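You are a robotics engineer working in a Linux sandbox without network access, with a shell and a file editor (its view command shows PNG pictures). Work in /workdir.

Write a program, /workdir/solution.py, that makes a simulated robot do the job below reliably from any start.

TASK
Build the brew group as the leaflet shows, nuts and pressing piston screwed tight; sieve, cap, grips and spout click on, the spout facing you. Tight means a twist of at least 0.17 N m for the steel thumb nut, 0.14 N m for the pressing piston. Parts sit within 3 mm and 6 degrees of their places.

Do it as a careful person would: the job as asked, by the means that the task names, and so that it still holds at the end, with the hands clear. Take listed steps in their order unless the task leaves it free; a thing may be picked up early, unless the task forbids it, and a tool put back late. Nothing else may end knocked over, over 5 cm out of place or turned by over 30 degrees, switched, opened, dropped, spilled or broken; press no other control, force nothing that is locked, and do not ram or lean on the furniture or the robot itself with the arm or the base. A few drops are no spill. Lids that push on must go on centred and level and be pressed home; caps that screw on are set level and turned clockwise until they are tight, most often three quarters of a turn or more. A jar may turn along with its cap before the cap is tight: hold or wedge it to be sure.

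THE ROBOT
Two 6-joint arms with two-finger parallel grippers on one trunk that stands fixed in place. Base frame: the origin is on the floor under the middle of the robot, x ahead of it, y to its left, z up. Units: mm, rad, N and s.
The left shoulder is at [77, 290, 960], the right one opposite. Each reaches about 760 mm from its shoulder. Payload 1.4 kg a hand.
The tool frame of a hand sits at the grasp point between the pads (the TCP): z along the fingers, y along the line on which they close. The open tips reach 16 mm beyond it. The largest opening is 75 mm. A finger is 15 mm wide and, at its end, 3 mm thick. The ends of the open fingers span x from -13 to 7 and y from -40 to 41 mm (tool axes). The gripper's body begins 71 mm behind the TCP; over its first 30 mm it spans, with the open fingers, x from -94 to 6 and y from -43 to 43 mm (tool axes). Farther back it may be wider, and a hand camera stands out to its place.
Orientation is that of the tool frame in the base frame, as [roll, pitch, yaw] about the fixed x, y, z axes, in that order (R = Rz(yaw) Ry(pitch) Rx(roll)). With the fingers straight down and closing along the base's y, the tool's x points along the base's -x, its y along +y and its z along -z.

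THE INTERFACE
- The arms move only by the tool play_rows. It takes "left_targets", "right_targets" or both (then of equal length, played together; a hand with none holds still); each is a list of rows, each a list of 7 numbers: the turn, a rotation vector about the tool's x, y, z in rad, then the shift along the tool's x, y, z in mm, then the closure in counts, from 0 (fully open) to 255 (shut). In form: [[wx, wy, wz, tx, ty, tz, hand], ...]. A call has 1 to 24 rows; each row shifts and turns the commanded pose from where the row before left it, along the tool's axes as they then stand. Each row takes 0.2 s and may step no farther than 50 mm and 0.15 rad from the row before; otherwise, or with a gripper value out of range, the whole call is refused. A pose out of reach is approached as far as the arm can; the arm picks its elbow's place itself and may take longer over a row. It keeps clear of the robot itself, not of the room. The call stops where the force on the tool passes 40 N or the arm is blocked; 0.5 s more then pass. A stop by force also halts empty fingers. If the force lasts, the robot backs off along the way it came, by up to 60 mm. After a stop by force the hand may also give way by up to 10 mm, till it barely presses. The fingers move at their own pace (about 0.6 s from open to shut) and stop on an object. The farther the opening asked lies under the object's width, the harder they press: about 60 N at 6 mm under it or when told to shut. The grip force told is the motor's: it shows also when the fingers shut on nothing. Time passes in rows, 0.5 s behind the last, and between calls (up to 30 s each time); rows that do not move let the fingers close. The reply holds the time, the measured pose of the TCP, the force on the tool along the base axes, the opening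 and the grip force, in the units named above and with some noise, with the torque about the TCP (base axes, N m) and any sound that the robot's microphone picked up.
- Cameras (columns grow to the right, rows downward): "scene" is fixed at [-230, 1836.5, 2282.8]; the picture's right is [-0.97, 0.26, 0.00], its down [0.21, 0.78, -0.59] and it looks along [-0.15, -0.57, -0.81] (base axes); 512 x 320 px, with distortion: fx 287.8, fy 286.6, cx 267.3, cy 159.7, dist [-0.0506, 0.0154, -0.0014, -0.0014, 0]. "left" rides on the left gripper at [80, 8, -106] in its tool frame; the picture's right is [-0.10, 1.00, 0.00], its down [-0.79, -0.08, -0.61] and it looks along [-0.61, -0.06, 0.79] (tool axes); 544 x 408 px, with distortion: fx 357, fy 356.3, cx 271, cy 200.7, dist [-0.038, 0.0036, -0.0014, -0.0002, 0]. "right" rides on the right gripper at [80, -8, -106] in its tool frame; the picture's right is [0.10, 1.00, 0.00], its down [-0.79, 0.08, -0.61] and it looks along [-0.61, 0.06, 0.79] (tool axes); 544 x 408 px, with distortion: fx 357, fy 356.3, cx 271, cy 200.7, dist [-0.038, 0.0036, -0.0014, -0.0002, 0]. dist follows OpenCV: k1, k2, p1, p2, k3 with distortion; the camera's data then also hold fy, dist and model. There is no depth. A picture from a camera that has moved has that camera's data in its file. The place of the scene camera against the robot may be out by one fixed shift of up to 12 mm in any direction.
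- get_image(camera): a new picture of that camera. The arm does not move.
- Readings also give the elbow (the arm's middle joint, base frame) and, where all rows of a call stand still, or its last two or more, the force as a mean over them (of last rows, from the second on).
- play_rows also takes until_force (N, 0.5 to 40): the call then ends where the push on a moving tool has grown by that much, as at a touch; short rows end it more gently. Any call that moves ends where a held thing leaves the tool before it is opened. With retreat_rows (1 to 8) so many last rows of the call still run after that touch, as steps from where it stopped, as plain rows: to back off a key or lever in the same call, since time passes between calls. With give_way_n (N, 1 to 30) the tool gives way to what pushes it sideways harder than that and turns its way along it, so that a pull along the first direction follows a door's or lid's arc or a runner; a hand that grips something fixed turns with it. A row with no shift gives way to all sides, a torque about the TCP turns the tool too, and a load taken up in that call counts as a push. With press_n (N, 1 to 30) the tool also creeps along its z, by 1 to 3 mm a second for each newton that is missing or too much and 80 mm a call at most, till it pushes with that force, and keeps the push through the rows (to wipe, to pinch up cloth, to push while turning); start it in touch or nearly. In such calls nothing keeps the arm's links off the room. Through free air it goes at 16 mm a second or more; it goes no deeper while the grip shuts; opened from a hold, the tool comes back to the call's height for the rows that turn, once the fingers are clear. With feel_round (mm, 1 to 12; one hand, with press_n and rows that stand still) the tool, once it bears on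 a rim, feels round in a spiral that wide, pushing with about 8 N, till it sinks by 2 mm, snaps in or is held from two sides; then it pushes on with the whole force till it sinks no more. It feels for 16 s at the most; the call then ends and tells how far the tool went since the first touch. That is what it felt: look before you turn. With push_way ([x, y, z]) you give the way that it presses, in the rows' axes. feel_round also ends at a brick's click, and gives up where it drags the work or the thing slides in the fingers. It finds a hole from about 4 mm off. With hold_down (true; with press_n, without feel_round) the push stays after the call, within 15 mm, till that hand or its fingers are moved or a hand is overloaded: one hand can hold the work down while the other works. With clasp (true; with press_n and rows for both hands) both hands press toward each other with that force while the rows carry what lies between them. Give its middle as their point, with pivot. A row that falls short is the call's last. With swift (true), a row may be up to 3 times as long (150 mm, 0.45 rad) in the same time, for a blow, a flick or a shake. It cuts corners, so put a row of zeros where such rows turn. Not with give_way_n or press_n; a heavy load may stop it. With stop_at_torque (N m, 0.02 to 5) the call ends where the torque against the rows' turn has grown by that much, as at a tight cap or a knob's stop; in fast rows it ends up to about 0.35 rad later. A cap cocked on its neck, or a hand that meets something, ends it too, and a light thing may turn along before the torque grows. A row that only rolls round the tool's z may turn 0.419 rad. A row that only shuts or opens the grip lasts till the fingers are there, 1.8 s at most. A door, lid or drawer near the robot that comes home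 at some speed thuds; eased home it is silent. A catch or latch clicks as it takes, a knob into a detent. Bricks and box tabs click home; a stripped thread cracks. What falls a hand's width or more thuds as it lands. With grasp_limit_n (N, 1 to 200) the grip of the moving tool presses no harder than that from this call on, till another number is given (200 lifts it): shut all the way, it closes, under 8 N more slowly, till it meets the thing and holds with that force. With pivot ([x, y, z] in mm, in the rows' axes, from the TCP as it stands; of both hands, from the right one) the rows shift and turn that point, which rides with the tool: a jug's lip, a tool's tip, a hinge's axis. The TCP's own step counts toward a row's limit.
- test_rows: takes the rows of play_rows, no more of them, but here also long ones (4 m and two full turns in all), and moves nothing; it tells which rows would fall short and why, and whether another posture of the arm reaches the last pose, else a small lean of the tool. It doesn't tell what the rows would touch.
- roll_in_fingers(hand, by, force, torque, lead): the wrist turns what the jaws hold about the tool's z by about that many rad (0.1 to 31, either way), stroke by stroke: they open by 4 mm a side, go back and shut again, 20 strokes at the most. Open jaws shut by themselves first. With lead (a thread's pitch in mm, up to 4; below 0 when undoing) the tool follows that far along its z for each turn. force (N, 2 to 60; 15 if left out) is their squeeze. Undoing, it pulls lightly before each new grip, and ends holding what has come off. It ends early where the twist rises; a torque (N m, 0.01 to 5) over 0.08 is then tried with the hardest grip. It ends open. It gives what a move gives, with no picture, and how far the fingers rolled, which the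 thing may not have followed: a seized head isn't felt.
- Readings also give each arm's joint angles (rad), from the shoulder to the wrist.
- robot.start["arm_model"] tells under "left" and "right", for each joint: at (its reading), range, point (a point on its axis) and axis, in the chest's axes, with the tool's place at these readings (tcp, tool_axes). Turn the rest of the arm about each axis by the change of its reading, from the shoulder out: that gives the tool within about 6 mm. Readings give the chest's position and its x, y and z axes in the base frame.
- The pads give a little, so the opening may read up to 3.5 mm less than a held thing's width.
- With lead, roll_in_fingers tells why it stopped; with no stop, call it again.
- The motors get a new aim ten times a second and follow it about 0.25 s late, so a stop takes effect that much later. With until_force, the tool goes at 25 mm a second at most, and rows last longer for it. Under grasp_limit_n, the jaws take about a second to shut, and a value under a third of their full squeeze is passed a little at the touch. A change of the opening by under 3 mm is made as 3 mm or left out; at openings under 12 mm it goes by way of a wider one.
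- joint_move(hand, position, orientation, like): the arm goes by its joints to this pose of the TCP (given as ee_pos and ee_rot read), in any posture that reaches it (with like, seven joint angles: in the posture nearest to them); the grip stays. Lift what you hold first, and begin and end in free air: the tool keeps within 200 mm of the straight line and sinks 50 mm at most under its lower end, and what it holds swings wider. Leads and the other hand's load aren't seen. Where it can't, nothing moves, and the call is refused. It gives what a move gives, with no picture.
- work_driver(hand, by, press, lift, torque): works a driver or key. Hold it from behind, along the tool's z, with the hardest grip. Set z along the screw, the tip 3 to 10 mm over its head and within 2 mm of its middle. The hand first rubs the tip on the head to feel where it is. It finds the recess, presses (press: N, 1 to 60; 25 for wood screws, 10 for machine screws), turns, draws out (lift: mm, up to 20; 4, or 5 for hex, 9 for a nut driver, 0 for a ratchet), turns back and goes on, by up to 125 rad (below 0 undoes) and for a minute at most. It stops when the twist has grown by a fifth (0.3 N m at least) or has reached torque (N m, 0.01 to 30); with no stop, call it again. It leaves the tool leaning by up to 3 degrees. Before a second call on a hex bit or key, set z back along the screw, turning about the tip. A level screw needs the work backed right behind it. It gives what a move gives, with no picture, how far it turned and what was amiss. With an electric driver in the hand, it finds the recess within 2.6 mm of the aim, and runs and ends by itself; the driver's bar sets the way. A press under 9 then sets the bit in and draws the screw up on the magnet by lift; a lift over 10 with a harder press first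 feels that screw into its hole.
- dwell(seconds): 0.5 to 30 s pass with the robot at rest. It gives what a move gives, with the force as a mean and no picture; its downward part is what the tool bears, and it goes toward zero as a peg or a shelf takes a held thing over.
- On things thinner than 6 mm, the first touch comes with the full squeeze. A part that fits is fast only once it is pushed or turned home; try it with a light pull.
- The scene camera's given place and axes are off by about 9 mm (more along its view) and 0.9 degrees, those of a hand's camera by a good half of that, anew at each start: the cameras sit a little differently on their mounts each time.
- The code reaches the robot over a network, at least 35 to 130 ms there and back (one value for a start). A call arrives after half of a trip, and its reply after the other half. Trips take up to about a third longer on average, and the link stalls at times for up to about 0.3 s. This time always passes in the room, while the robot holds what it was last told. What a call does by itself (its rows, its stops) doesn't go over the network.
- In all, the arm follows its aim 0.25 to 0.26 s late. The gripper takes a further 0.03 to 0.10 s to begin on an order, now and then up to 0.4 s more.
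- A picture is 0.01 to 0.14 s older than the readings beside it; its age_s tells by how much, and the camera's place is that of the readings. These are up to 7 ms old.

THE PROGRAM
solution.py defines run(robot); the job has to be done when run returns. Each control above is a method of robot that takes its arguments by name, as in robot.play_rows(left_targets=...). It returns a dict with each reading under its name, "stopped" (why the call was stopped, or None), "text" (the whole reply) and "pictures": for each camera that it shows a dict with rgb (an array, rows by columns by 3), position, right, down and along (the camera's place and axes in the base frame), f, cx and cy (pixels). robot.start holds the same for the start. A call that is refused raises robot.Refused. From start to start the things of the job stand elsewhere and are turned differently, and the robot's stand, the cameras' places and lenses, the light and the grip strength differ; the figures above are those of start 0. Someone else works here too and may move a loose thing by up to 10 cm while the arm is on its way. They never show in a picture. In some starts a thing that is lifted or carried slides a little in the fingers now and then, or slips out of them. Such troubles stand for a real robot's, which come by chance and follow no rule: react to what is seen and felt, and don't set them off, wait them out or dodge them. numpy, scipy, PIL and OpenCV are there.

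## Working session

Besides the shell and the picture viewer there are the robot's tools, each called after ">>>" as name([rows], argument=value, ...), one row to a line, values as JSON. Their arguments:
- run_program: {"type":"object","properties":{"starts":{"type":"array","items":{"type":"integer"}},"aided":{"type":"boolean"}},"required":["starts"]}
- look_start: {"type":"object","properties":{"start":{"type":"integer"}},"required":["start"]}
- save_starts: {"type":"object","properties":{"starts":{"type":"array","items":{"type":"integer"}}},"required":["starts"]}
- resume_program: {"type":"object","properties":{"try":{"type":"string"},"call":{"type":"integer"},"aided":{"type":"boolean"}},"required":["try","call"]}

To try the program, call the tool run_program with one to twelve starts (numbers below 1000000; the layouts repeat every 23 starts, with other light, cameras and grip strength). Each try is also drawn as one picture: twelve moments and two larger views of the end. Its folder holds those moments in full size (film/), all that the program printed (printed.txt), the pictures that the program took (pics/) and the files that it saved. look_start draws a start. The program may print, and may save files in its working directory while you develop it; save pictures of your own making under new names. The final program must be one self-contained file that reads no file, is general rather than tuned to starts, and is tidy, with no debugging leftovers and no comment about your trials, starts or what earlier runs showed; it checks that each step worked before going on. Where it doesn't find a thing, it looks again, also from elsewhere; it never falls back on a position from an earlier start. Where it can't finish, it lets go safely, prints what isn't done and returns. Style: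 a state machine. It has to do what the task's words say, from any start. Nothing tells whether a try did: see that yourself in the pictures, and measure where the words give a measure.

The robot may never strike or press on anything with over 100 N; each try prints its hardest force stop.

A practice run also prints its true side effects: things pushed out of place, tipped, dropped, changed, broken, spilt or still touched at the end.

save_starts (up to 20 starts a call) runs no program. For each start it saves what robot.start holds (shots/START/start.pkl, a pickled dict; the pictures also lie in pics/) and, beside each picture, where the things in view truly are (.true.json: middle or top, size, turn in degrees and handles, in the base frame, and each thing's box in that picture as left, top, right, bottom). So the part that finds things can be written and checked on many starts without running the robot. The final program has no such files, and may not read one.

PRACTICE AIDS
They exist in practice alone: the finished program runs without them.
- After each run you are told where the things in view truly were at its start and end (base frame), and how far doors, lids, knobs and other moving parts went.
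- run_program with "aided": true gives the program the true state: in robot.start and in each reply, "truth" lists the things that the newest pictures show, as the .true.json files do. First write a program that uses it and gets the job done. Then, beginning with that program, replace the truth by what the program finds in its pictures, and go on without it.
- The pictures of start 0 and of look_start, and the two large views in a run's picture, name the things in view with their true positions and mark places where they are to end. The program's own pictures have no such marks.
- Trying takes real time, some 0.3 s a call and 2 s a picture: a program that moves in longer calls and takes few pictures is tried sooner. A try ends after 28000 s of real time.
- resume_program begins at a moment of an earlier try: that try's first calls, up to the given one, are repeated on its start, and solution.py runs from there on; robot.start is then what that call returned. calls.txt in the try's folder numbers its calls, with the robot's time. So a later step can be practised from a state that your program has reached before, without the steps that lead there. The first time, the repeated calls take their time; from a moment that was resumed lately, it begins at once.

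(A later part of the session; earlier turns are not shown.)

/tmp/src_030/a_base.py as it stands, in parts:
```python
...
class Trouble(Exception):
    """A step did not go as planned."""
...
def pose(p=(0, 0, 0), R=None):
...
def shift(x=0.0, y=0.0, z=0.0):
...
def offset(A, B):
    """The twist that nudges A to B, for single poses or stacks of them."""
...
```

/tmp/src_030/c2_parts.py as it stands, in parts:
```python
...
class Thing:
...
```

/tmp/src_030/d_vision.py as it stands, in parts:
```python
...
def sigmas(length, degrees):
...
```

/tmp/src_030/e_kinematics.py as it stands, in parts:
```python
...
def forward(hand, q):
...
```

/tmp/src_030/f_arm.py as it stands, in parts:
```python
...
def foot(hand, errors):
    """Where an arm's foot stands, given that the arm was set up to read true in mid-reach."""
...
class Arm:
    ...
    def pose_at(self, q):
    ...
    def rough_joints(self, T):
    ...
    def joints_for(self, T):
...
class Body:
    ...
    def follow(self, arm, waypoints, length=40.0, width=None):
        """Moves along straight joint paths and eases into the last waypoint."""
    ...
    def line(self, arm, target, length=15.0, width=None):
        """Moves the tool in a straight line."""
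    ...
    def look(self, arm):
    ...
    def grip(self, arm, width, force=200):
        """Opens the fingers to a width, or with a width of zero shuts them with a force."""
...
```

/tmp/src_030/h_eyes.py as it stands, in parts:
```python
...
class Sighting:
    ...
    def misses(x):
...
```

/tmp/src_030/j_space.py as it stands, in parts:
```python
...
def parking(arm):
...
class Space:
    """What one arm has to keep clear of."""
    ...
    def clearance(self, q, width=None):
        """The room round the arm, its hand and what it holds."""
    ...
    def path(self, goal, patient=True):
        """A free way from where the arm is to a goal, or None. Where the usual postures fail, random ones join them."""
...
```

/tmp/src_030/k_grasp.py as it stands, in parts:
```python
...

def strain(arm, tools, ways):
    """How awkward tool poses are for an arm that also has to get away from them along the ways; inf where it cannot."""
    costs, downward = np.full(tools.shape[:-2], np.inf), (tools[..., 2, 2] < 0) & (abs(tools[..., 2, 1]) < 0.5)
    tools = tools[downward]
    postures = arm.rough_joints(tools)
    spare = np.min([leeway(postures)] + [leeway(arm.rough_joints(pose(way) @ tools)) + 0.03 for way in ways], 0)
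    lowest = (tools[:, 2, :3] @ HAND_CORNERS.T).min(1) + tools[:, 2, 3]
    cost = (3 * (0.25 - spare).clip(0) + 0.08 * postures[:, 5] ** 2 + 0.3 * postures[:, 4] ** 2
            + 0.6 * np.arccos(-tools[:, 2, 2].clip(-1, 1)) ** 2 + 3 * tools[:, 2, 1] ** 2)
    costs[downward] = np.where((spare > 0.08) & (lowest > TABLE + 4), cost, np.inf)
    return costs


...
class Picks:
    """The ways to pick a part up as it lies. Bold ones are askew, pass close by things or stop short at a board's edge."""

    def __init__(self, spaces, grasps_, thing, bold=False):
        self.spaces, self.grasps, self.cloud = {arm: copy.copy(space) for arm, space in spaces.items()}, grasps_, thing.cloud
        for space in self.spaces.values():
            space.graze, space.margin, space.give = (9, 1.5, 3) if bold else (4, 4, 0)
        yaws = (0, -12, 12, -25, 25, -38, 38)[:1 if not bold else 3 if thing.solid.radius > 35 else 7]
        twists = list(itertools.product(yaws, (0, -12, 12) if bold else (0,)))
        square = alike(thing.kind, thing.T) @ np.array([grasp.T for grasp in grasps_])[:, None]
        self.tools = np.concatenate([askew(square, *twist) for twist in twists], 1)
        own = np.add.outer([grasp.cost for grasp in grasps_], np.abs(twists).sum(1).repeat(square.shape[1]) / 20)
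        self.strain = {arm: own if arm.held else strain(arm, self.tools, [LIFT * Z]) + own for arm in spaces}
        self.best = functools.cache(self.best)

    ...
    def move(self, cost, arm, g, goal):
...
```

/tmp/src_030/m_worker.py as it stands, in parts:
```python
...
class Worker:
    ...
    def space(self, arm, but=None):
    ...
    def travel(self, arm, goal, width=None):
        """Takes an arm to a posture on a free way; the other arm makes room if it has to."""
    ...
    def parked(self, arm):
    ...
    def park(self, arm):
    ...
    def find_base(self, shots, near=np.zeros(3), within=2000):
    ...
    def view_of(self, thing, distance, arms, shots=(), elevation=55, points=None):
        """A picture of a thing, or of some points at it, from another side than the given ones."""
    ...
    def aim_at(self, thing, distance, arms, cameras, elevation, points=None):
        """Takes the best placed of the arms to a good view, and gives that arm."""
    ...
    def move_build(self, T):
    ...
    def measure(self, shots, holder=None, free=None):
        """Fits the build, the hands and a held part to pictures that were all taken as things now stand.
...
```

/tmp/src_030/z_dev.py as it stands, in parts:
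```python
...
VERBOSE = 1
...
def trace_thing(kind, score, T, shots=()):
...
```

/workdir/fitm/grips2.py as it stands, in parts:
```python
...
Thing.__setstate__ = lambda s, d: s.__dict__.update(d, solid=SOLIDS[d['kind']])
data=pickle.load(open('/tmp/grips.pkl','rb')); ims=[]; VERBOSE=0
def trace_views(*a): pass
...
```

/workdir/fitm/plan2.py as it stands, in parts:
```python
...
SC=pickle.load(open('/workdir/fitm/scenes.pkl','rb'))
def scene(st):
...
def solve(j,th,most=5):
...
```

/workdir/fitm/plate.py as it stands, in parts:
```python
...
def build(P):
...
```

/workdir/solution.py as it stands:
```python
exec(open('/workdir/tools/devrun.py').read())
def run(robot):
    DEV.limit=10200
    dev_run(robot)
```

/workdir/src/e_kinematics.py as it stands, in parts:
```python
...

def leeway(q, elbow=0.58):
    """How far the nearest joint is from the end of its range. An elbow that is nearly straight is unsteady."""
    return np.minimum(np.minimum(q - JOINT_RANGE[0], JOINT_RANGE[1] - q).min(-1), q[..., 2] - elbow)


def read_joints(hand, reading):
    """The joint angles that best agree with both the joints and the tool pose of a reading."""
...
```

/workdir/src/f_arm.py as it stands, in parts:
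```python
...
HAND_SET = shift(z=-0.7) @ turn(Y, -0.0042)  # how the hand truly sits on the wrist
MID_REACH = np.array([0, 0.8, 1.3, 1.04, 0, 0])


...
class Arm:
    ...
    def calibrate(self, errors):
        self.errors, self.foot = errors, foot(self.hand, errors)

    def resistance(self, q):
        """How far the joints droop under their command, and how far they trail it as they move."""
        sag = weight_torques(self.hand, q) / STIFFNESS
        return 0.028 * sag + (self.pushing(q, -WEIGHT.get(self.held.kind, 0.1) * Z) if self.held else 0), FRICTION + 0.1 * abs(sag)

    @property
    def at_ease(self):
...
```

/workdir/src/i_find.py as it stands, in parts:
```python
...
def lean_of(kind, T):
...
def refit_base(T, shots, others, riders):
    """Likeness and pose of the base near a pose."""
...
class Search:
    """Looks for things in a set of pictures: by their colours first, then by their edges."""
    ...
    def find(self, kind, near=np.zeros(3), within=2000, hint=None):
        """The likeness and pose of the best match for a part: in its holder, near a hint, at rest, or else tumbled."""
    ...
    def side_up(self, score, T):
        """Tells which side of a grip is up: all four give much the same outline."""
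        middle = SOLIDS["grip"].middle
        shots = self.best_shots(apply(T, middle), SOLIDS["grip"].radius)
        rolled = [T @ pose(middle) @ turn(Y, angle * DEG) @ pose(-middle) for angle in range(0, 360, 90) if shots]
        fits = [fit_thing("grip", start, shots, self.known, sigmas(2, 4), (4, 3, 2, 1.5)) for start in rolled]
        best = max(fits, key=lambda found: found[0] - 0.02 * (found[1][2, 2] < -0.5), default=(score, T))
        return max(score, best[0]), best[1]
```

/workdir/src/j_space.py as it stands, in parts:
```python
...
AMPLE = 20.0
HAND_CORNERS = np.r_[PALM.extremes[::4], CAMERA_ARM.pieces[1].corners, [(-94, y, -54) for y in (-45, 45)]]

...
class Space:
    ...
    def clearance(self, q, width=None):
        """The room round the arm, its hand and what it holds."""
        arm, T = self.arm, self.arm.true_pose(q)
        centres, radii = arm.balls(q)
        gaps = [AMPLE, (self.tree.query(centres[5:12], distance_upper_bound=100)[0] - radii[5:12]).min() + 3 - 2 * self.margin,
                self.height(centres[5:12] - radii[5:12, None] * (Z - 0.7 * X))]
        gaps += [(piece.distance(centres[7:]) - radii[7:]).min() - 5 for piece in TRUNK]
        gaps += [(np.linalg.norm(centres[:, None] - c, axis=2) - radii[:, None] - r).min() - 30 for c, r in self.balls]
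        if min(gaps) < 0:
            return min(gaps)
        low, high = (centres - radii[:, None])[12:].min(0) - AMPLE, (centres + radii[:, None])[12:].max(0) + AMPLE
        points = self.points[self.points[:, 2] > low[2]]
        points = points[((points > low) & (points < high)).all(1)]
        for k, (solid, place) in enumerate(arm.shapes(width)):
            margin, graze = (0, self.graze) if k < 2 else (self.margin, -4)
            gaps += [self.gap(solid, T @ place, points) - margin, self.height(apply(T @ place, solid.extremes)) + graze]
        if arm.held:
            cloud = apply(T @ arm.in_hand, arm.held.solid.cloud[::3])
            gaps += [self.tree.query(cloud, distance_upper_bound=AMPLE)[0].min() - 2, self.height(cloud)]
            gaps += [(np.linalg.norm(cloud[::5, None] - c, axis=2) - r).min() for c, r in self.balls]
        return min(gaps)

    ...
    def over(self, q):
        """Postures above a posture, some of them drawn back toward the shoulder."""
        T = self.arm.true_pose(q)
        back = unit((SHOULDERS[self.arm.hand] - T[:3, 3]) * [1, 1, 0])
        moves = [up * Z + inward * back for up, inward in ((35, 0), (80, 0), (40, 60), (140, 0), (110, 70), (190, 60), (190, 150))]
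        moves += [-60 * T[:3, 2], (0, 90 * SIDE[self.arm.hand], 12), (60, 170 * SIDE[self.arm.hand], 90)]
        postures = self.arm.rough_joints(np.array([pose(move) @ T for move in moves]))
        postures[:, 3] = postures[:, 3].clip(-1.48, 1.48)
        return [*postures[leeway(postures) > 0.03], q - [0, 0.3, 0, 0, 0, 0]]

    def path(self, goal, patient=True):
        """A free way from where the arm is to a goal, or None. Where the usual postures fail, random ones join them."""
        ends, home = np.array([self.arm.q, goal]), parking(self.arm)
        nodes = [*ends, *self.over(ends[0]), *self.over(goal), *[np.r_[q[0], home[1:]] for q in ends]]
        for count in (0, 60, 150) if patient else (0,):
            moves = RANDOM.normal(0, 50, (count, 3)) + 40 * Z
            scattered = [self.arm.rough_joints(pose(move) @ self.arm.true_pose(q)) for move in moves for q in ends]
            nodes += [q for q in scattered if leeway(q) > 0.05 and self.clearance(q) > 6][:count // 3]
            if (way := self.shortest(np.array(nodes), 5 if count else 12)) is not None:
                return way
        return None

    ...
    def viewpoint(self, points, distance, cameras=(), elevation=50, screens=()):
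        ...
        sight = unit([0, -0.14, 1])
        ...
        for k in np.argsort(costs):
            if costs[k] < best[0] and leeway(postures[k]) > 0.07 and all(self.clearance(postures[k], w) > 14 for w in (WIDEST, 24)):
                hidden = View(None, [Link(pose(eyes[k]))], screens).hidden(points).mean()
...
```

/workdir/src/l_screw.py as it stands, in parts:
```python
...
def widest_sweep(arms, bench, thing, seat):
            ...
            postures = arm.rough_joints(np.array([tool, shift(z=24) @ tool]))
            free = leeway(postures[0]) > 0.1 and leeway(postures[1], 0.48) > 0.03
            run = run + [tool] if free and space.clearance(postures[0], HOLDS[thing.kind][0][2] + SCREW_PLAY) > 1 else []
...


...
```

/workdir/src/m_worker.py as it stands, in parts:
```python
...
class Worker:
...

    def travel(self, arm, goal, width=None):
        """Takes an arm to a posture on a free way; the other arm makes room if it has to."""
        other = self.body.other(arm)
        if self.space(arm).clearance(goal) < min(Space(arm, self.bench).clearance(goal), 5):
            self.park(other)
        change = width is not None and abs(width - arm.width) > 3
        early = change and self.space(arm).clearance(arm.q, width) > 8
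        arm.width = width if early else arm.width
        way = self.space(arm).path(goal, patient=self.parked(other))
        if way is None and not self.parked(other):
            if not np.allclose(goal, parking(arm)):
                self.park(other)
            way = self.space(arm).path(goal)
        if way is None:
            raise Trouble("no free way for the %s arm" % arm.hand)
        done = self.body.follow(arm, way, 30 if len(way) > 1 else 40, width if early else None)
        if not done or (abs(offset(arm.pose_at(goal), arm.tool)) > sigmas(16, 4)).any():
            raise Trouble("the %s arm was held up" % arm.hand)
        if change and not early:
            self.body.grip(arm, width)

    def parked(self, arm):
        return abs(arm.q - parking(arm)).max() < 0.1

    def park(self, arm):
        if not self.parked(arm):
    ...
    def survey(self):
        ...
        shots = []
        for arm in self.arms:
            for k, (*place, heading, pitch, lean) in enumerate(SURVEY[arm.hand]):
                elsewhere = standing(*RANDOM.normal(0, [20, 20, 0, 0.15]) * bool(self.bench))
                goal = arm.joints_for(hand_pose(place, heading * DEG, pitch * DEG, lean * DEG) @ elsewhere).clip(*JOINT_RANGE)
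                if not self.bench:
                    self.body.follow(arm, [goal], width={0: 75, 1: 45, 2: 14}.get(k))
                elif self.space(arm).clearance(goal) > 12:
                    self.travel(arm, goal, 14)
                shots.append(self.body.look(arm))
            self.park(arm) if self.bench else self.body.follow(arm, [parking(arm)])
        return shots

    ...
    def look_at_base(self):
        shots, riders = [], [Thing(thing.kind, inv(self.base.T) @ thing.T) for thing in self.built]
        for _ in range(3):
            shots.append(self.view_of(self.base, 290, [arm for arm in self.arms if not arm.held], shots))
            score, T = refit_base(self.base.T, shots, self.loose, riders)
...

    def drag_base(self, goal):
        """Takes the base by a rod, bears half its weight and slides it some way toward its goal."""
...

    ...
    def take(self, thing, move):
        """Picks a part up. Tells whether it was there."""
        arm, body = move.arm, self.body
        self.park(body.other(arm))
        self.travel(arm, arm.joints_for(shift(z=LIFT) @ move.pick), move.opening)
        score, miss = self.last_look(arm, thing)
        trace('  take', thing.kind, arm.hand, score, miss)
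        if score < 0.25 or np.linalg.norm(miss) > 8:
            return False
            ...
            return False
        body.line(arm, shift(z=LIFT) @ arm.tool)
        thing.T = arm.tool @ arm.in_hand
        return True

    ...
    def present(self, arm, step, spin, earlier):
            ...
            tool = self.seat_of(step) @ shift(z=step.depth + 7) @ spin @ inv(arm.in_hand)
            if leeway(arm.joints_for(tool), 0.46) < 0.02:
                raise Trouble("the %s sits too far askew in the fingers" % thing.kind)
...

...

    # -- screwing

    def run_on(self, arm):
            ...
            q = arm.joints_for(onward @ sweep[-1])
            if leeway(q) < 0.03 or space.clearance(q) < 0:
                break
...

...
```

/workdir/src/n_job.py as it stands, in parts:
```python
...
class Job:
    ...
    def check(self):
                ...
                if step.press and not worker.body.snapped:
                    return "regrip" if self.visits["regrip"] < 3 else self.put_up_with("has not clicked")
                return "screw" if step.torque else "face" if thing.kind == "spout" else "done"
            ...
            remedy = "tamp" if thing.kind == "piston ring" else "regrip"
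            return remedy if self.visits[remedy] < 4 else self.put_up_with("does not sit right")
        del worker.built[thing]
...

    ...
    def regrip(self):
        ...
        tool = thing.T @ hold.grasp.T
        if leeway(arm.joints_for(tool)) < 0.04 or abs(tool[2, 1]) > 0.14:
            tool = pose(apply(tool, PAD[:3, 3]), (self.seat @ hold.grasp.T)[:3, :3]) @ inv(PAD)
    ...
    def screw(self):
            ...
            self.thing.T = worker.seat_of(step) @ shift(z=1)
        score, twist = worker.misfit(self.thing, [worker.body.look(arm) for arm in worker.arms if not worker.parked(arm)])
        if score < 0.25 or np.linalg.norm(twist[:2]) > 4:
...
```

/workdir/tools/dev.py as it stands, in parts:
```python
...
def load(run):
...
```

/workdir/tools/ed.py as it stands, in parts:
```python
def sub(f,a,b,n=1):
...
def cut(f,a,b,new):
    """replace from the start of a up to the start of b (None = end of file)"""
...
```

```bash
cd /workdir && cat tools/ed.py && cat > /tmp/e1.py <<'EOF'
exec(open('/workdir/tools/ed.py').read())
sub('e_', '''def leeway(q, elbow=0.58):
    """How far the nearest joint is from the end of its range. An elbow that is nearly straight is unsteady."""
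    return np.minimum(np.minimum(q - JOINT_RANGE[0], JOINT_RANGE[1] - q).min(-1), q[..., 2] - elbow)


''', '')
sub('f_', '''MID_REACH = np.array([0, 0.8, 1.3, 1.04, 0, 0])
''', '''MID_REACH, FULL_REACH = np.array([0, 0.8, 1.3, 1.04, 0, 0]), np.array([0, 1.45, 0.42, 0.8, 0, 0])
STEADY_ELBOW, STRAIGHT_ELBOW = 0.58, 0.46
''')
sub('f_', '''        self.errors, self.foot = errors, foot(self.hand, errors)
''', '''        self.errors, self.foot = errors, foot(self.hand, errors)
        self.stretched = self.rough_joints(forward(self.hand, FULL_REACH))[2]  # what the elbow reads at the true end of the reach

    def leeway(self, q, elbow=STEADY_ELBOW):
        """How far the nearest joint is from the end of its range, where the elbow is to stay bent so much."""
        in_range = np.minimum(q - JOINT_RANGE[0], JOINT_RANGE[1] - q).min(-1)
        return np.minimum(in_range, q[..., 2] - max(elbow, self.stretched - 0.05))
''')
sub('j_', 'postures[leeway(postures)', 'postures[self.arm.leeway(postures)')
sub('j_', 'if leeway(q) > 0.05', 'if self.arm.leeway(q) > 0.05')
sub('j_', 'and leeway(postures[k])', 'and arm.leeway(postures[k])')
sub('k_', 'def strain(arm, tools, ways):', 'def strain(arm, tools, way, elbow=STEADY_ELBOW):')
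sub('k_', 'along the ways; inf', 'along a way; inf')
sub('k_', '''np.min([leeway(postures)] + [leeway(arm.rough_joints(pose(way) @ tools)) + 0.03 for way in ways], 0)''',
 '''np.minimum(arm.leeway(postures, elbow), arm.leeway(arm.rough_joints(pose(way) @ tools), elbow) + 0.03)''')
sub('k_', '''        self.strain = {arm: own if arm.held else strain(arm, self.tools, [LIFT * Z]) + own for arm in spaces}
''', '''        elbow = STRAIGHT_ELBOW if bold else STEADY_ELBOW
        self.strain = {arm: own if arm.held else strain(arm, self.tools, LIFT * Z, elbow) + own for arm in spaces}
''')
sub('k_', 'Bold ones are askew, pass close by things or stop short at a board\'s edge.', 'Bold ones are askew, at full stretch, close by things or cut short by a board\'s edge.')
sub('l_s', 'leeway(postures[0]) > 0.1 and leeway(postures[1], 0.48) > 0.03', 'arm.leeway(postures[0]) > 0.1 and arm.leeway(postures[1], STRAIGHT_ELBOW) > 0.05')
sub('m_', 'if leeway(arm.joints_for(tool), 0.46)', 'if arm.leeway(arm.joints_for(tool), STRAIGHT_ELBOW)')
sub('m_', 'if leeway(q) < 0.03', 'if arm.leeway(q) < 0.03')
sub('n_', 'if leeway(arm.joints_for(tool))', 'if arm.leeway(arm.joints_for(tool))')
EOF
python3 /tmp/e1.py && sed -i -E 's/(strain\(.*), \[(LIFT \* Z|self\.way_in|24 \* Z)\]\)/\1, \2)/' src/k_grasp.py src/l_*.py && grep -n "strain(\|leeway(" src/*.py | cut -c1-190; grep -n "def ck" -A12 tools/dev.py; cat src/l_drag.py
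```

```text
def sub(f,a,b,n=1):
    import glob
    f=glob.glob('/workdir/src/'+f+'*')[0]; s=open(f).read(); assert a in s,(f,a); open(f,'w').write(s.replace(a,b,n))
def cut(f,a,b,new):
    """replace from the start of a up to the start of b (None = end of file)"""
    import glob
    f=glob.glob('/workdir/src/'+f+'*')[0]; s=open(f).read(); i=s.index(a); j=s.index(b,i+1) if b else len(s); open(f,'w').write(s[:i]+new+s[j:])
src/f_arm.py:47:    def leeway(self, q, elbow=STEADY_ELBOW):
src/j_space.py:88:        return [*postures[self.arm.leeway(postures) > 0.03], q - [0, 0.3, 0, 0, 0, 0]]
src/j_space.py:97:            nodes += [q for q in scattered if self.arm.leeway(q) > 0.05 and self.clearance(q) > 6][:count // 3]
src/j_space.py:131:            if costs[k] < best[0] and arm.leeway(postures[k]) > 0.07 and all(self.clearance(postures[k], w) > 14 for w in (WIDEST, 24)):
src/k_grasp.py:63:def strain(arm, tools, way, elbow=STEADY_ELBOW):
src/k_grasp.py:68:    spare = np.minimum(arm.leeway(postures, elbow), arm.leeway(arm.rough_joints(pose(way) @ tools), elbow) + 0.03)
src/k_grasp.py:115:        self.strain = {arm: own if arm.held else strain(arm, self.tools, LIFT * Z, elbow) + own for arm in spaces}
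src/k_grasp.py:156:        self.place_strain = {arm: strain(arm, self.places, self.way_in) + step.fuss * tilt ** 2 for arm in arms}
src/k_grasp.py:202:        costs = [strain(arm, tools, LIFT * Z).min(2) + own + [self.place(arm, g)[0] for g in range(len(own))]
src/k_grasp.py:220:                        costs = least + after + strain(arm, goals @ self.grasps[g].T, LIFT * Z) + abs(tilt) / 60
src/k_grasp.py:258:        costs = strain(arm, tools, LIFT * Z) + [lean_of(self.kind, T) for T in goals]
src/l_drag.py:42:    costs = np.concatenate([strain(arm, tools, [moved, 30 * Z]) + np.array(options)[:, 0] / 30 for arm in arms])
src/l_screw.py:12:        for tools, cost in zip(choices, costs + strain(arm, choices, 24 * Z).max(1)):
src/l_screw.py:28:            free = arm.leeway(postures[0]) > 0.1 and arm.leeway(postures[1], STRAIGHT_ELBOW) > 0.05
src/m_worker.py:393:            if arm.leeway(arm.joints_for(tool), STRAIGHT_ELBOW) < 0.02:
src/m_worker.py:529:            if arm.leeway(q) < 0.03 or space.clearance(q) < 0:
src/n_job.py:173:        if arm.leeway(arm.joints_for(tool)) < 0.04 or abs(tool[2, 1]) > 0.14:
109:def ck(run,n):
110-    import zlib,io
111-    Thing.__setstate__ = lambda s, d: s.__dict__.update(d, solid=SOLIDS[d['kind']])
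112-    class U(pickle.Unpickler):
113-        def find_class(s,m,n): return globals()[n] if n in globals() and isinstance(globals()[n],type) else super().find_class(m,n)
114-    return U(io.BytesIO(zlib.decompress(open('/workdir/runs/%s/ck%04d.pkl'%(run,n),'rb').read()))).load()
115-def motion(run):
116-    f=open(f'/workdir/runs/{run}/motion.pkl','rb'); L=[]
117-    while True:
118-        try: L.append(pickle.load(f))
119-        except EOFError: return L
120-def run_shots(run,arms,only=None):
121-    """all hand pictures of a from-scratch run as Shots (with .n = call number)"""
# ---------------------------------------------------------------- sliding the base by its rods

FRICTION_ARM = 68.0  # the mean lever of the friction under the base
BASE_RIM = np.array([(x, y, 0) for x in np.linspace(-92, 92, 9) for y in np.linspace(-62, 62, 7) if abs(x) == 92 or abs(y) == 62])


def dragged(T, side, pull):
    """Where the base comes to when one of its rods is pulled a straight way."""
    for _ in range(4):
        turned = side * ROD_X * (pull @ T[:3, 1]) / (ROD_X ** 2 + FRICTION_ARM ** 2)
        T = pose(pull / 4) @ T @ shift(side * ROD_X) @ turn(Z, turned / 4) @ shift(-side * ROD_X)
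    return T


def base_error(T, goal, room):
    twist = offset(goal, T)
    crowding = (16 - on_plan(room, apply(T, BASE_RIM))).clip(0)
    return np.linalg.norm(twist * [1, 1, 0, 0, 0, 130]) + 0.3 * crowding.max() ** 2 + 0.5 * crowding.sum()


def pulls(T, goal, side, room, count=2):
    """A few pulls at one rod that bring the base nearer to its goal, and the poses after each."""
    found = []
    for _ in range(count):
        options = [length * np.array([np.cos(a), np.sin(a), 0]) for length in (42, 28, 17, 9, 4) for a in np.arange(0, 360, 15) * DEG]
        pull = min(options, key=lambda pull: base_error(dragged(T, side, pull), goal, room))
        if not found or base_error(dragged(T, side, pull), goal, room) < base_error(T, goal, room) - 3:
            T = dragged(T, side, pull)
            found.append((pull, T))
    return found


def rod_grasp(arms, bench, base, side, way):
    """The cost, arm and tool pose for holding a rod all along some pulls."""
    start, spaces, moved = base.T, [], np.zeros(3)
    for pull, T in [(0, start)] + way:
        base.T, moved = T, moved + pull
        spaces.append((pose(moved), {arm: Space(arm, bench) for arm in arms}))
    base.T = start
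    options = list(itertools.product((62, 72, 84), range(-90, 91, 15), (35, 45, 55)))
    tools = np.array([hand_pose(apply(start, (side * ROD_X, 0, z)), heading * DEG, pitch * DEG) @ shift(3, 0, -5) for z, heading, pitch in options])
    costs = np.concatenate([strain(arm, tools, [moved, 30 * Z]) + np.array(options)[:, 0] / 30 for arm in arms])

    def surcharge(k):
        arm, tool = arms[k // len(tools)], tools[k % len(tools)]
        gap = min(tightness(space[arm], move @ tool, -LIFT * tool[:3, 2], 36) for move, space in spaces)
        return 0.15 * max(12 - gap, 0) if gap > 3 else np.inf

    cost, k = cheapest(costs, surcharge, most=120)
    return None if k is None else (cost, arms[k // len(tools)], tools[k % len(tools)])
```

```bash
cd /workdir && for f in runs/030_start*/out.txt; do grep '==' $f | tail -1; done; grep -n "class Thing" -A25 src/*.py | cut -d- -f3- | head -40; cat tools/build.py; cat tools/devrun.py
```

```text
 349 == recover piston ring cpu 111 wall 1316 pics 74 t 820 rss 276
1097 == recover grip cpu 276 wall 5256 pics 201 t 2490 rss 294
1029 == finish  cpu 224 wall 4602 pics 199 t 2421 rss 329
 940 == finish  cpu 223 wall 4166 pics 185 t 2090 rss 275
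1112 == finish  cpu 246 wall 5002 pics 219 t 2438 rss 333
 966 == finish  cpu 184 wall 4213 pics 183 t 2105 rss 437
 595 == fetch head plate cpu 174 wall 2300 pics 135 t 1289 rss 330
 496 == recover head plate cpu 141 wall 2037 pics 106 t 1172 rss 437
src/c2_parts.py:136:class Thing:
    def __init__(self, kind, T):
        self.kind, self.solid, self.T = kind, SOLIDS[kind], T

    @property
    def middle(self):
        return apply(self.T, self.solid.middle)

    @property
    def cloud(self):
        return apply(self.T, self.solid.cloud)

    def shown(self, weight=1.0):
        return Shown(self.solid, [Link(self.T)], weight)


"""Concatenates src/ into one file and strips the development hooks. usage: build.py [out]"""
import ast, glob, re, sys
src = ''.join(open(f).read() for f in sorted(glob.glob('/workdir/src/*.py')) if 'z_dev' not in f)
lines = src.split('\n'); drop = set()
def is_dev(n):
    return any(isinstance(x, ast.Name) and (re.fullmatch(r'trace(_\w+)?', x.id) or x.id == 'DEV') for x in ast.walk(n))
for n in ast.walk(ast.parse(src)):
    if isinstance(n, ast.Expr) and is_dev(n) or isinstance(n, ast.If) and is_dev(n.test):
        drop |= set(range(n.lineno - 1, n.end_lineno))
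out = '\n'.join(l for k, l in enumerate(lines) if k not in drop).rstrip() + '\n\n\ndef run(robot):\n    Job(robot).run()\n'
out = re.sub(r'error = ((?:self\.)?body\.settle\()', r'\1', out)
assert not re.search(r'\btrace[_(]|\bDEV\b|true_in|true_of|open\(', out), re.findall(r'.*(?:\btrace[_(]|\bDEV\b|true_in|true_of|open\().*', out)
ast.parse(out)
open(sys.argv[1] if len(sys.argv) > 1 else '/workdir/solution.py', 'w').write(out); print(len(out.split('\n')), 'lines')
import os
os.environ['OMP_NUM_THREADS']='1'; os.environ['OPENBLAS_NUM_THREADS']='1'
exec(open('/workdir/tools/dev.py').read())
cv2.setNumThreads(1)
```

```bash
cd /workdir && cat > /tmp/e2.py <<'EOF'
exec(open('/workdir/tools/ed.py').read())
sub('l_d', '''    costs = np.concatenate([strain(arm, tools, [moved, 30 * Z]) + np.array(options)[:, 0] / 30 for arm in arms])
''', '''    costs = np.concatenate([np.maximum(strain(arm, tools, moved), strain(arm, tools, 30 * Z)) + np.array(options)[:, 0] / 30
                            for arm in arms])
''')
# C: berth between the arms
sub('j_', '''HAND_CORNERS =''', '''BERTH = np.where(np.arange(17) == 13, 58.0, 30.0)  # how far each ball of an arm stays from the other arm; the palm's stays farthest
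HAND_CORNERS =''')
sub('j_', '''        gaps += [(np.linalg.norm(centres[:, None] - c, axis=2) - radii[:, None] - r).min() - 30 for c, r in self.balls]
''', '''        gaps += [(np.linalg.norm(centres[:, None] - c, axis=2) - radii[:, None] - r - np.maximum.outer(BERTH, BERTH)).min()
                 for c, r in self.balls]
''')
cut('m_', '    def travel(self', '    def parked(self', '''    def travel(self, arm, goal, width=None):
        """Takes an arm to a posture; the other arm makes room if it has to."""
        other = self.body.other(arm)
        if not self.parked(other):
            crowded = self.space(arm).clearance(goal) < min(Space(arm, self.bench).clearance(goal), 5)
            if not crowded and self.reach(arm, goal, width, patient=np.allclose(goal, parking(arm))):
                return
            self.reach(other, parking(other))
        if not self.reach(arm, goal, width):
            raise Trouble("no free way for the %s arm" % arm.hand)

    def reach(self, arm, goal, width=None, patient=True):
        """Takes an arm to a posture on a free way. Tells whether it got there."""
        before = arm.width
        change = width is not None and abs(width - before) > 3
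        early = change and self.space(arm).clearance(arm.q, width) > 8
        arm.width = width if early else before
        way, arm.width = self.space(arm).path(goal, patient), before
        if way is None or not self.body.follow(arm, way, 30 if len(way) > 1 else 40, width if early else None):
            return False
        if change and not early:
            self.body.grip(arm, width)
        return (abs(offset(arm.pose_at(goal), arm.tool)) < sigmas(16, 4)).all()

''')
cut('m_', '        for arm in self.arms:\n            self.aim_at(thing, 190', '    # -- screwing', '''        for arm in self.arms:
            with contextlib.suppress(Trouble):
                self.aim_at(thing, 190 + thing.solid.radius, [arm], [hand.tool @ hand.mount for hand in self.arms], 35)
        return self.glances()

    def glances(self):
        """A picture with each hand that is at the build."""
        return [self.body.look(arm) for arm in [arm for arm in self.arms if not self.parked(arm)] or self.arms]

''')
sub('n_', '[worker.body.look(arm) for arm in worker.arms if not worker.parked(arm)]', 'worker.glances()')
# B, F
sub('c2', '''        self.kind, self.solid, self.T = kind, SOLIDS[kind], T
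''', '''        self.kind, self.solid, self.T = kind, SOLIDS[kind], T
        self.misses = []  # the moves that have failed to pick it up where it lies
''')
sub('k_', '''        elbow = STRAIGHT_ELBOW if bold''', '''        own += sum(np.linalg.norm((self.tools - move.pick)[..., :3, :3], axis=(2, 3)) < 0.6 for move in thing.misses[1:])
        elbow = STRAIGHT_ELBOW if bold''')
sub('m_', '''        arm, body = move.arm, self.body
        self.park(body.other(arm))
        self.travel(arm, arm.joints_for(shift(z=LIFT) @ move.pick), move.opening)
''', '''        arm, body, misses = move.arm, self.body, min(len(thing.misses), 3)
        thing.misses.append(move)
        self.park(body.other(arm))
        self.travel(arm, arm.joints_for(shift(z=LIFT) @ move.pick), move.opening)
''')
sub('m_', 'if score < 0.25 or np.linalg.norm(miss) > 8:', 'if score < 0.25 - 0.04 * misses or np.linalg.norm(miss) > 8 + misses:')
sub('m_', '''        body.line(arm, shift(z=LIFT) @ arm.tool)
        thing.T = arm.tool @ arm.in_hand
''', '''        body.line(arm, shift(z=LIFT) @ arm.tool)
        thing.T, thing.misses = arm.tool @ arm.in_hand, []
''')
# D
sub('m_', '''            if arm.leeway(arm.joints_for(tool), STRAIGHT_ELBOW) < 0.02:
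''', '''            rolled = attempt and np.linalg.norm(offset(arm.tool, tool)[3:]) > 50 * DEG
            if rolled or arm.leeway(arm.joints_for(tool), STRAIGHT_ELBOW) < 0.02:
''')
# E
cut('m_', '        for _ in range(3):\n            shots.append(self.view_of(self.base', '    def drag_base', '''        for enough in (FOUND, 0.36, 0.3):
            shots.append(self.view_of(self.base, 290, [arm for arm in self.arms if not arm.held], shots))
            found = [refit_base(self.base.T, shots, self.loose, riders)]
            if found[0][0] < FOUND and len(shots) > 1:
                with contextlib.suppress(Trouble):
                    found.append(refit_base(self.find_base(shots, self.base.middle, 200), shots, self.loose, riders))
            score, T = max(found, key=first)
            trace_thing("base", score, T)
            if score > enough:
                return self.move_build(T)
        raise Trouble("the base was not found")

''')
# G, H
sub('n_', 'self.visits["regrip"] < 3 else', 'self.visits["regrip"] < 6 else')
sub('n_', 'self.visits[remedy] < 4 else', 'self.visits[remedy] < 7 else')
EOF
python3 /tmp/e2.py && sed -i "s/s.__dict__.update(d, solid=SOLIDS\[d\['kind'\]\])/s.__dict__.update({'misses': [], **d}, solid=SOLIDS[d['kind']])/" tools/dev.py src/z_dev.py fitm/grips1.py fitm/grips2.py && cat >> tools/dev.py <<'EOF'
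def _arm_state(s,d):
    s.__dict__.update(d)
    if 'stretched' not in d: s.stretched=s.rough_joints(forward(s.hand,FULL_REACH))[2]
Arm.__setstate__=_arm_state
EOF
cat > fitm/grips1.py <<'EOF'
exec(open('tools/dev.py').read())
Thing.__setstate__ = lambda s, d: s.__dict__.update({'misses': [], **d}, solid=SOLIDS[d['kind']])
data=pickle.load(open('/tmp/grips.pkl','rb')); VERBOSE=0
def trace_views(*a): pass
for run,c,j,S in data:
    for s in S: s.picture.smooth=cv2.GaussianBlur(s.picture.rgb.astype(np.float32),(0,0),0.6)
    w=j.worker
    if c[0]=='bench':
        th=min((t for t in w.loose if t.kind=='grip'),key=lambda t:np.linalg.norm(t.middle-c[3])); others=[t for t in w.bench.things if t is not th]
        sc,T=Search(w.bench,S,others).find('grip',th.middle,60,th.T)
        print(run[2:],c[1],c[5],'was',c[4],'now %.0f %.2f'%(lean_of('grip',T)/DEG,sc))
    elif c[0]=='hand':
        for s in S: s.arm.q,s.arm.slack,s.arm.width=s.q,s.slack,s.width
        a=j.move.arm; b=a.in_hand; sc,_=w.measure(S,a)
        print(run[2:],c[1],c[5],'hand %.2f'%sc[a.held],(offset(b,a.in_hand)*[1,1,1,57,57,57]).round())
EOF
ls -la /tmp/grips.pkl && time python3 fitm/grips1.py 2>&1 | tail -70
```

```text
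-rw-r--r-- 1 agent agent 458547912 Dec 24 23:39 /tmp/grips.pkl
9_start30 84 0 tilt 0 was 0 now 2 0.56
9_start32 71  tilt 24 was 25 now 24 0.70
9_start32 1009 0 tilt 0 was 0 now 3 0.67
9_start32 1024 tilt 0 hand 0.52 [ 0. -0. -1. -0. -2. -0.]
9_start32 1052 tilt 2 hand 0.55 [ 1.  0.  0.  0. -0. -0.]
9_start32 1091 0 tilt 0 was 1 now 3 0.56
9_start32 1109 tilt 1 hand 0.55 [ 2. -0.  1.  0. -2. -0.]
9_start32 1157 tilt 2 hand 0.49 [ 0.  0.  0.  0. -0. -0.]
9_start34 90  tilt 27 was 28 now 28 0.60
9_start34 108  tilt 90 was 0 now 89 0.52
9_start34 110  tilt 90 was 89 now 89 0.48
9_start34 124  tilt 90 was 0 now 88 0.49
9_start34 147  tilt 90 was 0 now 90 0.60
9_start36 1034 0 tilt 0 was 0 now 2 0.79
9_start36 1048 tilt 0 hand 0.53 [ 1. -0.  1. -0. -0. -0.]
9_start36 1077 tilt 0 hand 0.48 [ 0.  0.  0. -0. -1.  0.]
9_start36 1119 0 tilt 0 was 0 now 1 0.61
9_start36 1137 0 tilt 0 was 0 now 3 0.76
9_start36 1148 tilt 0 hand 0.49 [ 0. -0. -1. -0. -2.  0.]
9_start39 1021 0 tilt 0 was 0 now 2 0.63
9_start39 1036 tilt 0 hand 0.53 [-0. -0. -0. -0.  1.  0.]
9_start39 1052 0 tilt 0 was 2 now 2 0.76
9_start39 1065 tilt 2 hand 0.46 [0. 0. 0. 0. 1. 0.]
9_start42 89 0 tilt 0 was 2 now 3 0.64
9_start42 1139 0 tilt 0 was 1 now 3 0.67
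9_start42 1152 tilt 1 hand 0.50 [ 1.  0.  1. -0. -1. -0.]
9_start42 1192 tilt 1 hand 0.45 [-0. -0. -0. -0. -0. -0.]
9_start42 1207  tilt 23 was 21 now 21 0.51
9_start42 1225 0 tilt 0 was 0 now 2 0.69
9_start42 1240 tilt 0 hand 0.45 [-1.  0. -0.  1.  2. -0.]
0_start23 69  tilt 21 was 20 now 21 0.71
0_start26 905 no truth was 8 now 87 0.58
0_start26 921 no truth hand 0.53 [  8.   0.   8.   0. -99.  -1.]
0_start26 936 no truth was 0 now 87 0.66
0_start26 951 no truth hand 0.44 [  3.   0.   6.  -0. -89.   1.]
0_start26 988 no truth hand 0.45 [ 0. -0. -1. -0. -0.  0.]
0_start26 1040 no truth hand 0.49 [-5. -1. -4. -0. 14.  0.]
0_start26 1053 no truth was 0 now 90 0.75
0_start26 1066 no truth hand 0.53 [-4.  0.  8.  0. 89.  0.]
0_start26 1079 no truth was 1 now 90 0.78
0_start26 1091 no truth hand 0.53 [-6.  0.  7.  0. 88. -1.]
0_start28 73  tilt 21 was 22 now 23 0.65
0_start28 968 0 tilt 0 was 2 now 3 0.68
0_start28 982 tilt 2 hand 0.50 [-1.  0.  1.  0.  1. -0.]
0_start28 996 0 tilt 0 was 1 now 2 0.69
0_start28 1010 tilt 0 hand 0.52 [-2. -0. -1. -0.  3. -0.]
0_start29 884 0 tilt 0 was 0 now 1 0.57
0_start29 896 tilt 0 hand 0.55 [-1. -0.  0.  0.  2. -0.]
0_start29 910 0 tilt 0 was 0 now 2 0.73
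0_start29 923 tilt 0 hand 0.44 [ 1.  0.  1. -0. -1.  0.]
0_start31 101 0 tilt 0 was 0 now 2 0.70
0_start31 935  tilt 90 was 0 now 89 0.72
0_start31 947 tilt 89 hand 0.54 [  6.  -1.   7.  -1. -91.  -1.]
0_start31 963  tilt 90 was 90 now 92 0.75
0_start31 977 0 tilt 0 was 0 now 2 0.83
0_start31 989 tilt 0 hand 0.50 [-1.  0.  0. -0.  1. -0.]
0_start31 1003 0 tilt 0 was 12 now 1 0.79
0_start31 1018 tilt 12 hand 0.46 [-3.  0.  2.  0. 10. -0.]
0_start31 1035 0 tilt 0 was 2 now 2 0.79
0_start31 1047 tilt 1 hand 0.49 [-1.  0.  2. -0. -1. -0.]
0_start31 1063 0 tilt 0 was 0 now 2 0.62
0_start31 1080 tilt 1 hand 0.55 [-1. -0.  4. -0.  3.  0.]
0_start37 885 0 tilt 0 was 0 now 1 0.74
0_start37 898 tilt 0 hand 0.58 [-1. -0.  1.  0.  1.  0.]
0_start37 936 0 tilt 0 was 0 now 2 0.79
0_start37 948 tilt 0 hand 0.46 [-0.  0.  0.  0.  1.  0.]
0_start53 72 0 tilt 0 was 0 now 3 0.61
0_start57 91  tilt 27 was 28 now 27 0.60
0_start57 111  tilt 90 was 89 now 88 0.61
0_start57 137  tilt 90 was 89 now 89 0.61
real	1m15.214s
user	1m13.255s
sys	0m1.864s
```

```bash
cd /workdir && cat > /tmp/t1.py <<'EOF'
__name__='x'
exec(open('/workdir/fitm/plan2.py').read())
for run,n in (('030_start53',550),('030_start57',496)):
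    j=ck(run,n); j.state='fetch'; w=j.worker
    for a in w.arms: a.held=None
    print([round(a.stretched,2) for a in w.arms])
    th=next(t for t in w.loose if t.kind=='head plate'); print(run,solve(j,th)[3])
for st in SC:
    j=scene(st); print(st,[round(a.stretched,2) for a in j.worker.arms],end='; ')
EOF
time python3 /tmp/t1.py
```

```text
Traceback (most recent call last):
  File "/tmp/t1.py", line 4, in <module>
    j=ck(run,n); j.state='fetch'; w=j.worker
  File "<string>", line 114, in ck
FileNotFoundError: [Errno 2] No such file or directory: '/workdir/runs/030_start53/ck0550.pkl'

real	0m0.876s
user	0m0.792s
sys	0m0.072s
```

```bash
cd /workdir && cat > /tmp/e3.py <<'EOF'
exec(open('/workdir/tools/ed.py').read())
cut('i_', '        best = max(fits, key=lambda found', None, '''        worth = [found[0] - 0.02 * (found[1][2, 2] < -0.5) for found in fits]
        return max([score, *worth]), fits[np.argmax(worth)][1] if fits and np.argmax(worth) else T


''')
EOF
python3 /tmp/e3.py; ls runs/030_start53/ck05* | tr '\n' ' '; sed -i "s/('030_start53',550)/('030_start53',int(sorted(glob.glob('runs\/030_start53\/ck05*'))[-3][-8:-4]))/" /tmp/t1.py; time python3 /tmp/t1.py
```

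```text
runs/030_start53/ck0501.pkl runs/030_start53/ck0511.pkl runs/030_start53/ck0513.pkl runs/030_start53/ck0515.pkl runs/030_start53/ck0526.pkl runs/030_start53/ck0531.pkl runs/030_start53/ck0541.pkl runs/030_start53/ck0543.pkl runs/030_start53/ck0545.pkl runs/030_start53/ck0553.pkl runs/030_start53/ck0559.pkl runs/030_start53/ck0565.pkl runs/030_start53/ck0571.pkl runs/030_start53/ck0577.pkl runs/030_start53/ck0583.pkl runs/030_start53/ck0589.pkl runs/030_start53/ck0595.pkl [0.25, 0.83]
030_start53 head pl [594, -141] L0: 2.2r p20/20 w60+15 1s
[0.68, 0.24]
030_start57 head pl [700, -185] L15: 7.0r p37/40 w60+15>L0 0.4l p20/20 w58+18 3s
0 [0.24, 0.47]; 1 [0.25, 0.52]; 2 [0.28, 0.62]; 3 [0.25, 0.24]; 4 [0.24, 0.25]; 5 [0.53, 0.24]; 6 [0.24, 0.64]; 7 [0.25, 0.83]; 8 [0.24, 0.57]; 9 [0.63, 0.56]; 10 [0.24, 0.62]; 11 [0.68, 0.24]; 12 [0.34, 0.82]; 13 [0.24, 0.7]; 14 [0.52, 0.48]; 15 [0.55, 0.24]; 16 [0.24, 0.57]; 17 [0.41, 0.46]; 18 [0.53, 0.23]; 19 [0.24, 0.74]; 
real	0m4.383s
user	0m4.308s
sys	0m0.068s
```

```bash
cd /workdir && (timeout 400 python3 fitm/plan2.py 7 12 13 19 11 9 6 2 10 > /tmp/plan.txt 2>&1 &) ; time timeout 400 python3 fitm/mock.py 029_start34 2>&1 | tail -8; timeout 300 python3 fitm/mock.py 029_start30 2>&1 | tail -5; cat /tmp/plan.txt | cut -c1-150
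```

```text
 694      settle 1.0 1.6 [1] [0.0, 5.0, 0.0, 3.0, 3.9, 0.0]
 695      settle 0.39 -0.78 [1] [0.0, -2.4, 0.0, -0.8, 1.9, 0.0]
 697      settle 0.41 -1.1 [1] [0.0, -3.3, 0.0, -1.4, 1.2, 0.0]
 697   swivel left 14.5 [0.0, -0.5, 1.1, -0.1, 0.4, -0.0]
 699 == face  cpu 60 pics 129 t 984
 703   misfit spout 0.6 [0.0, 0.0, 0.0, 0.0, 0.0, 0.0] 
 703 == finish  cpu 60 pics 131 t 989
The brew group is built.
The plunger is not fitted.
The cap is not fitted.
The spout is not fitted.
The grip is not fitted.
The grip is not fitted.
7 cw grip [338. -43.] L2 0.1l p2/0 w30+20 >L0 1s
7 locking [669, 256] L90: 5.2l p30/12 w14+12>L90 1.4l p42/48 w14+20 29s
7 spout [649, -166] L0: 3.3r p40/40 w40+20 0s
12 cw ejector [349.  45.] L0 1.3l p0/0 w30+20 >L0 3s
12 cw grip [ 393. -173.] L90 1.9l p30/30 w30+20 >L0 2s
12 locking [329, 264] L79: 2.2l p5/6 w14+20>L90 1.3r p42/48 w14+20 12s
real	1m0.919s
user	0m59.991s
sys	0m0.255s
```

```bash
cd /workdir && cat fitm/mock.py; timeout 300 python3 fitm/mock.py 029_start30 > /tmp/mock30.txt 2>&1; grep -n "== \|Trouble\|plan" /tmp/mock30.txt | tail -50 | head -24
```

```text
exec(open('/workdir/tools/devrun.py').read())
class Mock:
    class Refused(Exception): pass
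    def __init__(s,w): s.w=w; s.q={a.hand:a.q.copy() for a in w.arms}; s.T={a.hand:forward(a.hand,a.aim) for a in w.arms}; s.width={a.hand:a.width for a in w.arms}; s.t=0; s.obj=10
    def reading(s):
        r=dict(text='',stopped=None,time=s.t)
        for h,q in s.q.items(): sd=SIDE[h]; r.update({h+'_joint angles':[-sd*q[0],q[1],0,q[2],q[3],sd*q[4]+np.pi/2,sd*q[5]],h+'_ee_pos':forward(h,q)[:3,3],h+'_gripper_width':s.width[h],h+'_contact_force':0,h+'_ft_torque':[0,0,0]})
        return r
    def play_rows(s,swift=False,grasp_limit_n=None,stop_at_torque=None,**kw):
        (k,rows),=kw.items(); h=k.split('_')[0]; a=s.w.body.arms[h]; assert len(rows)<=24
        for r in rows:
            assert np.linalg.norm(r[:3])<=.15*(3 if swift else 1) and np.linalg.norm(r[3:6])<=50*(3 if swift else 1)
            s.T[h]=nudge(s.T[h],np.r_[r[3:6],r[:3]]); aim=inverse(h,s.T[h])+RANDOM.normal(0,.0015,6); d,f=a.resistance(aim); e=aim+d-s.q[h]
            s.q[h]=np.where(abs(e)>1.15*f,aim+d-np.sign(e)*f,s.q[h]); s.t+=.2; s.width[h]=75*(1-r[6]/255) if r[6]<255 else s.obj-1.5
        return s.reading()
    def joint_move(s,hand,position,orientation): s.T[hand]=pose(position,Rotation.from_euler('xyz',orientation).as_matrix()); return s.reading()
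def mocked(run,n):
    job=ck(run,n); w=job.worker; m=Mock(w); w.body.robot=Counted(m); DEV.t0=time.time(); DEV.limit=1e9
    for a in w.arms: a.__dict__.setdefault('bias',np.zeros(6))
    w.bench.holders=np.concatenate([apply(b.T,HOLDERS[b.kind].cloud) for b in w.bench.boards])
    w.bench.near_edge=284
    w.body.snapped=False; job.visits,job.faults,job.seat,job.steps=collections.Counter(),[],None,list(STEPS)
    class S:
        def __init__(s,arm): s.arm=arm; s.camera=arm.tool@arm.mount; DEV.calls+=1; DEV.pics+=1
    w.body.look=S; w.measure=lambda shots,holder=None,free=None:({t:.6 for t in [w.base,*w.built]+([holder.held] if holder else [])},{a:np.eye(4) for a in w.arms})
    def last(arm,th): return .6,np.zeros(3)
    w.last_look=last; co=w.close_on
    def close(th,mv,tool): m.obj=mv.grasp.width; return co(th,mv,tool)
    w.close_on=close
    def insp(th):
        s=w.view_of(th,160+1.2*th.solid.radius,w.arms); w.view_of(th,160+1.2*th.solid.radius,w.arms,[s]); return True
    w.inspect=insp; w.search=lambda steps:None
    def lab(): m.obj=8; w.view_of(w.base,270,[a for a in w.arms if not a.held])
    w.look_at_base=lab; sc=w.screw; pd=w.put_down
    def put(mv):
        th=mv.arm.held; pd(mv); up=mv.goal[2,:3]
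        c=[u for r in rests(th.kind) for u in alike(th.kind,r)[:,2,:3]] if th.kind in NOT_ROUND else [(r@S_)[2,:3]*f for r in rests(th.kind) for S_ in symmetries(th.kind,360) for f in ([[1,1,1],[1,-1,-1]] if th.kind in EITHER_WAY_UP else [1])]
        u=max(c,key=lambda u:u@up); mid=apply(mv.goal,th.solid.middle); th.T=pose(mid,swing(mv.goal[:3,:3]@u,Z))@pose(-mid)@mv.goal; th.T=shift(z=(w.bench.ground(th.cloud)-th.cloud[:,2]).max())@th.T
    w.put_down=put
    def screw(th,st): sc(th,st); th.T=w.seat_of(st); return True
    w.screw=screw; DEV.peek=False; w.drag_force=0.1; db=w.drag_base
    def drag(g): w.drag_force=.3; db(g); w.move_build(g)
    w.drag_base=drag
    def push(*a): w.body.snapped=True; DEV.calls+=1
    mf=w.misfit; seen=collections.Counter()
    def misfit(th,shots):
        seen[th.kind]+=1
        if th.kind=="piston ring" and seen[th.kind]<4: th.T=th.T@turn(rot(Z*seen[th.kind]*1.6)@Y,.3); m.obj=1.5
        if th.kind=="spout" and seen[th.kind]>1: th.T=w.seat_of(w.built[th])@turn(Z,{2:.33,3:-.9,5:2.5}.get(seen[th.kind],0)); m.obj=16
        return mf(th,shots)
    w.misfit=misfit
    w.body.push=push
    return job
trace_motion=lambda *a:None; true_in=lambda *a:''
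def trace_state(job): trace('==',job.state,job.steps[0].kind if job.steps else '',f'cpu {time.process_time():.0f} pics {DEV.pics} t {DEV.time:.0f}')
if __name__=='__main__': mocked(sys.argv[1],int(sorted(glob.glob(f'/workdir/runs/{sys.argv[1]}/ck*'))[1][-8:-4])).run()
1:   0 == clear_way ejector piston cpu 1 pics 0 t 0
5:  13 == clear_way ejector piston cpu 3 pics 2 t 22
6:  13 == place_base ejector piston cpu 3 pics 2 t 22
9:  22 == place_base ejector piston cpu 4 pics 3 t 36
10:  24 == choose ejector piston cpu 4 pics 4 t 39
11:  24 == search ejector piston cpu 4 pics 4 t 39
12:  24 == choose ejector piston cpu 4 pics 4 t 39
13:  24 == search ejector piston cpu 4 pics 4 t 39
14:  24 == choose ejector piston cpu 4 pics 4 t 39
15:  24 == search ejector piston cpu 4 pics 4 t 39
16:  24 == choose ejector piston cpu 4 pics 4 t 39
17:  24 == search ejector piston cpu 4 pics 4 t 39
18:  24 == choose ejector piston cpu 4 pics 4 t 39
19:  24 == search ejector piston cpu 4 pics 4 t 39
20:  24 == choose ejector piston cpu 4 pics 4 t 39
21:  24 == search ejector piston cpu 4 pics 4 t 39
22:  24 == finish ejector piston cpu 4 pics 4 t 39
```

```bash
cd /workdir && for r in 030_start53 030_start23 029_start42; do timeout 200 python3 fitm/mock.py $r > /tmp/mock.txt 2>&1; grep -c Trouble /tmp/mock.txt; grep Trouble /tmp/mock.txt | sort | uniq -c; tail -2 /tmp/mock.txt; done; cat /tmp/plan.txt | cut -c1-150 | tail -n +7
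```

```text
0
 648 == finish  cpu 51 pics 123 t 913
The brew group is built.
16
     16 Trouble: no view of the thumb nut.
The grip is not fitted.
The grip is not fitted.
16
     16 Trouble: no view of the thumb nut.
The grip is not fitted.
The grip is not fitted.
12 missing pressing piston
12 plunger [737, -329] L0: 2.3r p50/40 w12+20>L0 0.8r p0/0 w12+20 6s
13 cw head pl [ 634. -100.] L7 NONE >L7 2s
13 cw cap [338. -89.] L0 0.1r p0/0 w24+20 >L0 1s
13 locking [676, 347] L90: 7.3l p33/30 w14+20>L90 1.3l p42/48 w14+20 20s
13 head pl [634, -100] L7: 3.0r p37/40 w60+15 0s
13 grip [649, -238] L0: 2.1r p30/20 w14+12>L0 1.0r p10/10 w30+20 5s
19 cw cylinde [514. 168.] L0 0.3l p10/10 w52+20 >L0 1s
19 cw grip [ 483. -143.] L0 0.8r p0/0 w14+20 >L0 1s
19 head pl [687, -283] L9: 3.0r p31/40 w58+18 0s
19 missing thumb nut
19 cap [380, -291] L126: 4.5r p21/20 w24+20>L90 3.3r p50/40 w24+20 4s
19 grip [694, -201] L21: 3.0r p40/40 w14+20>L0 1.0r p10/10 w30+20 4s
11 cw ejector [445. 244.] L1 0.1l p1/0 w30+20 >L0 1s
11 cw grip [410. -37.] L26 0.9l p36/10 w14+20 >L0 1s
11 cw grip [641. -26.] L0 3.6r p40/30 w14+7 >L0 4s
11 cw plunger [477. -45.] L0 0.2l p20/20 w12+20 >L0 1s
11 locking [414, 323] L90: 3.1l p6/6 w14+20>L90 1.6l p42/48 w14+20 16s
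11 head pl [698, -185] L15: 6.4r p36/40 w60+15>L0 1.2l p30/30 w58+18 5s
9 cw grip [ 363. -134.] L21 0.5l p21/0 w14+20 >L0 1s
9 cw spout [ 450. -115.] L90 5.0l p31/40 w40+12 >L0 1s
9 missing ejector piston
9 locking [413, 408] L86: 2.3l p10/6 w14+20>L90 1.3r p42/48 w14+20 11s
6 locking [518, 555] L90: 2.6l p24/24 w14+20>L90 1.5r p42/48 w14+20 13s
6 plunger [384, -193] L0: 1.1l p30/30 w12+20>L0 0.7l p0/0 w12+20 5s
6 spout [337, -136] L90: 4.4l p31/40 w40+20>L0 0.5l p0/0 w16+20 1s
2 cw head pl [ 587. -111.] L6 2.7l p45/40 w58+18 >L0 5s
2 cw cylinde [487. 276.] L0 6.2r p61/50 w52+20 >L0 3s
2 spout [350, -277] L0: 1.7r p0/0 w16+20>L0 1.5r p20/20 w16+20 1s
10 cw locking [661. 148.] L90 1.4l p36/36 w14+20 >L90 3s
10 thumb n [634, -286] L66: 3.0r p24/34 w25+20>L46 0.8r p36/10 w25+20 4s
10 missing cap
```

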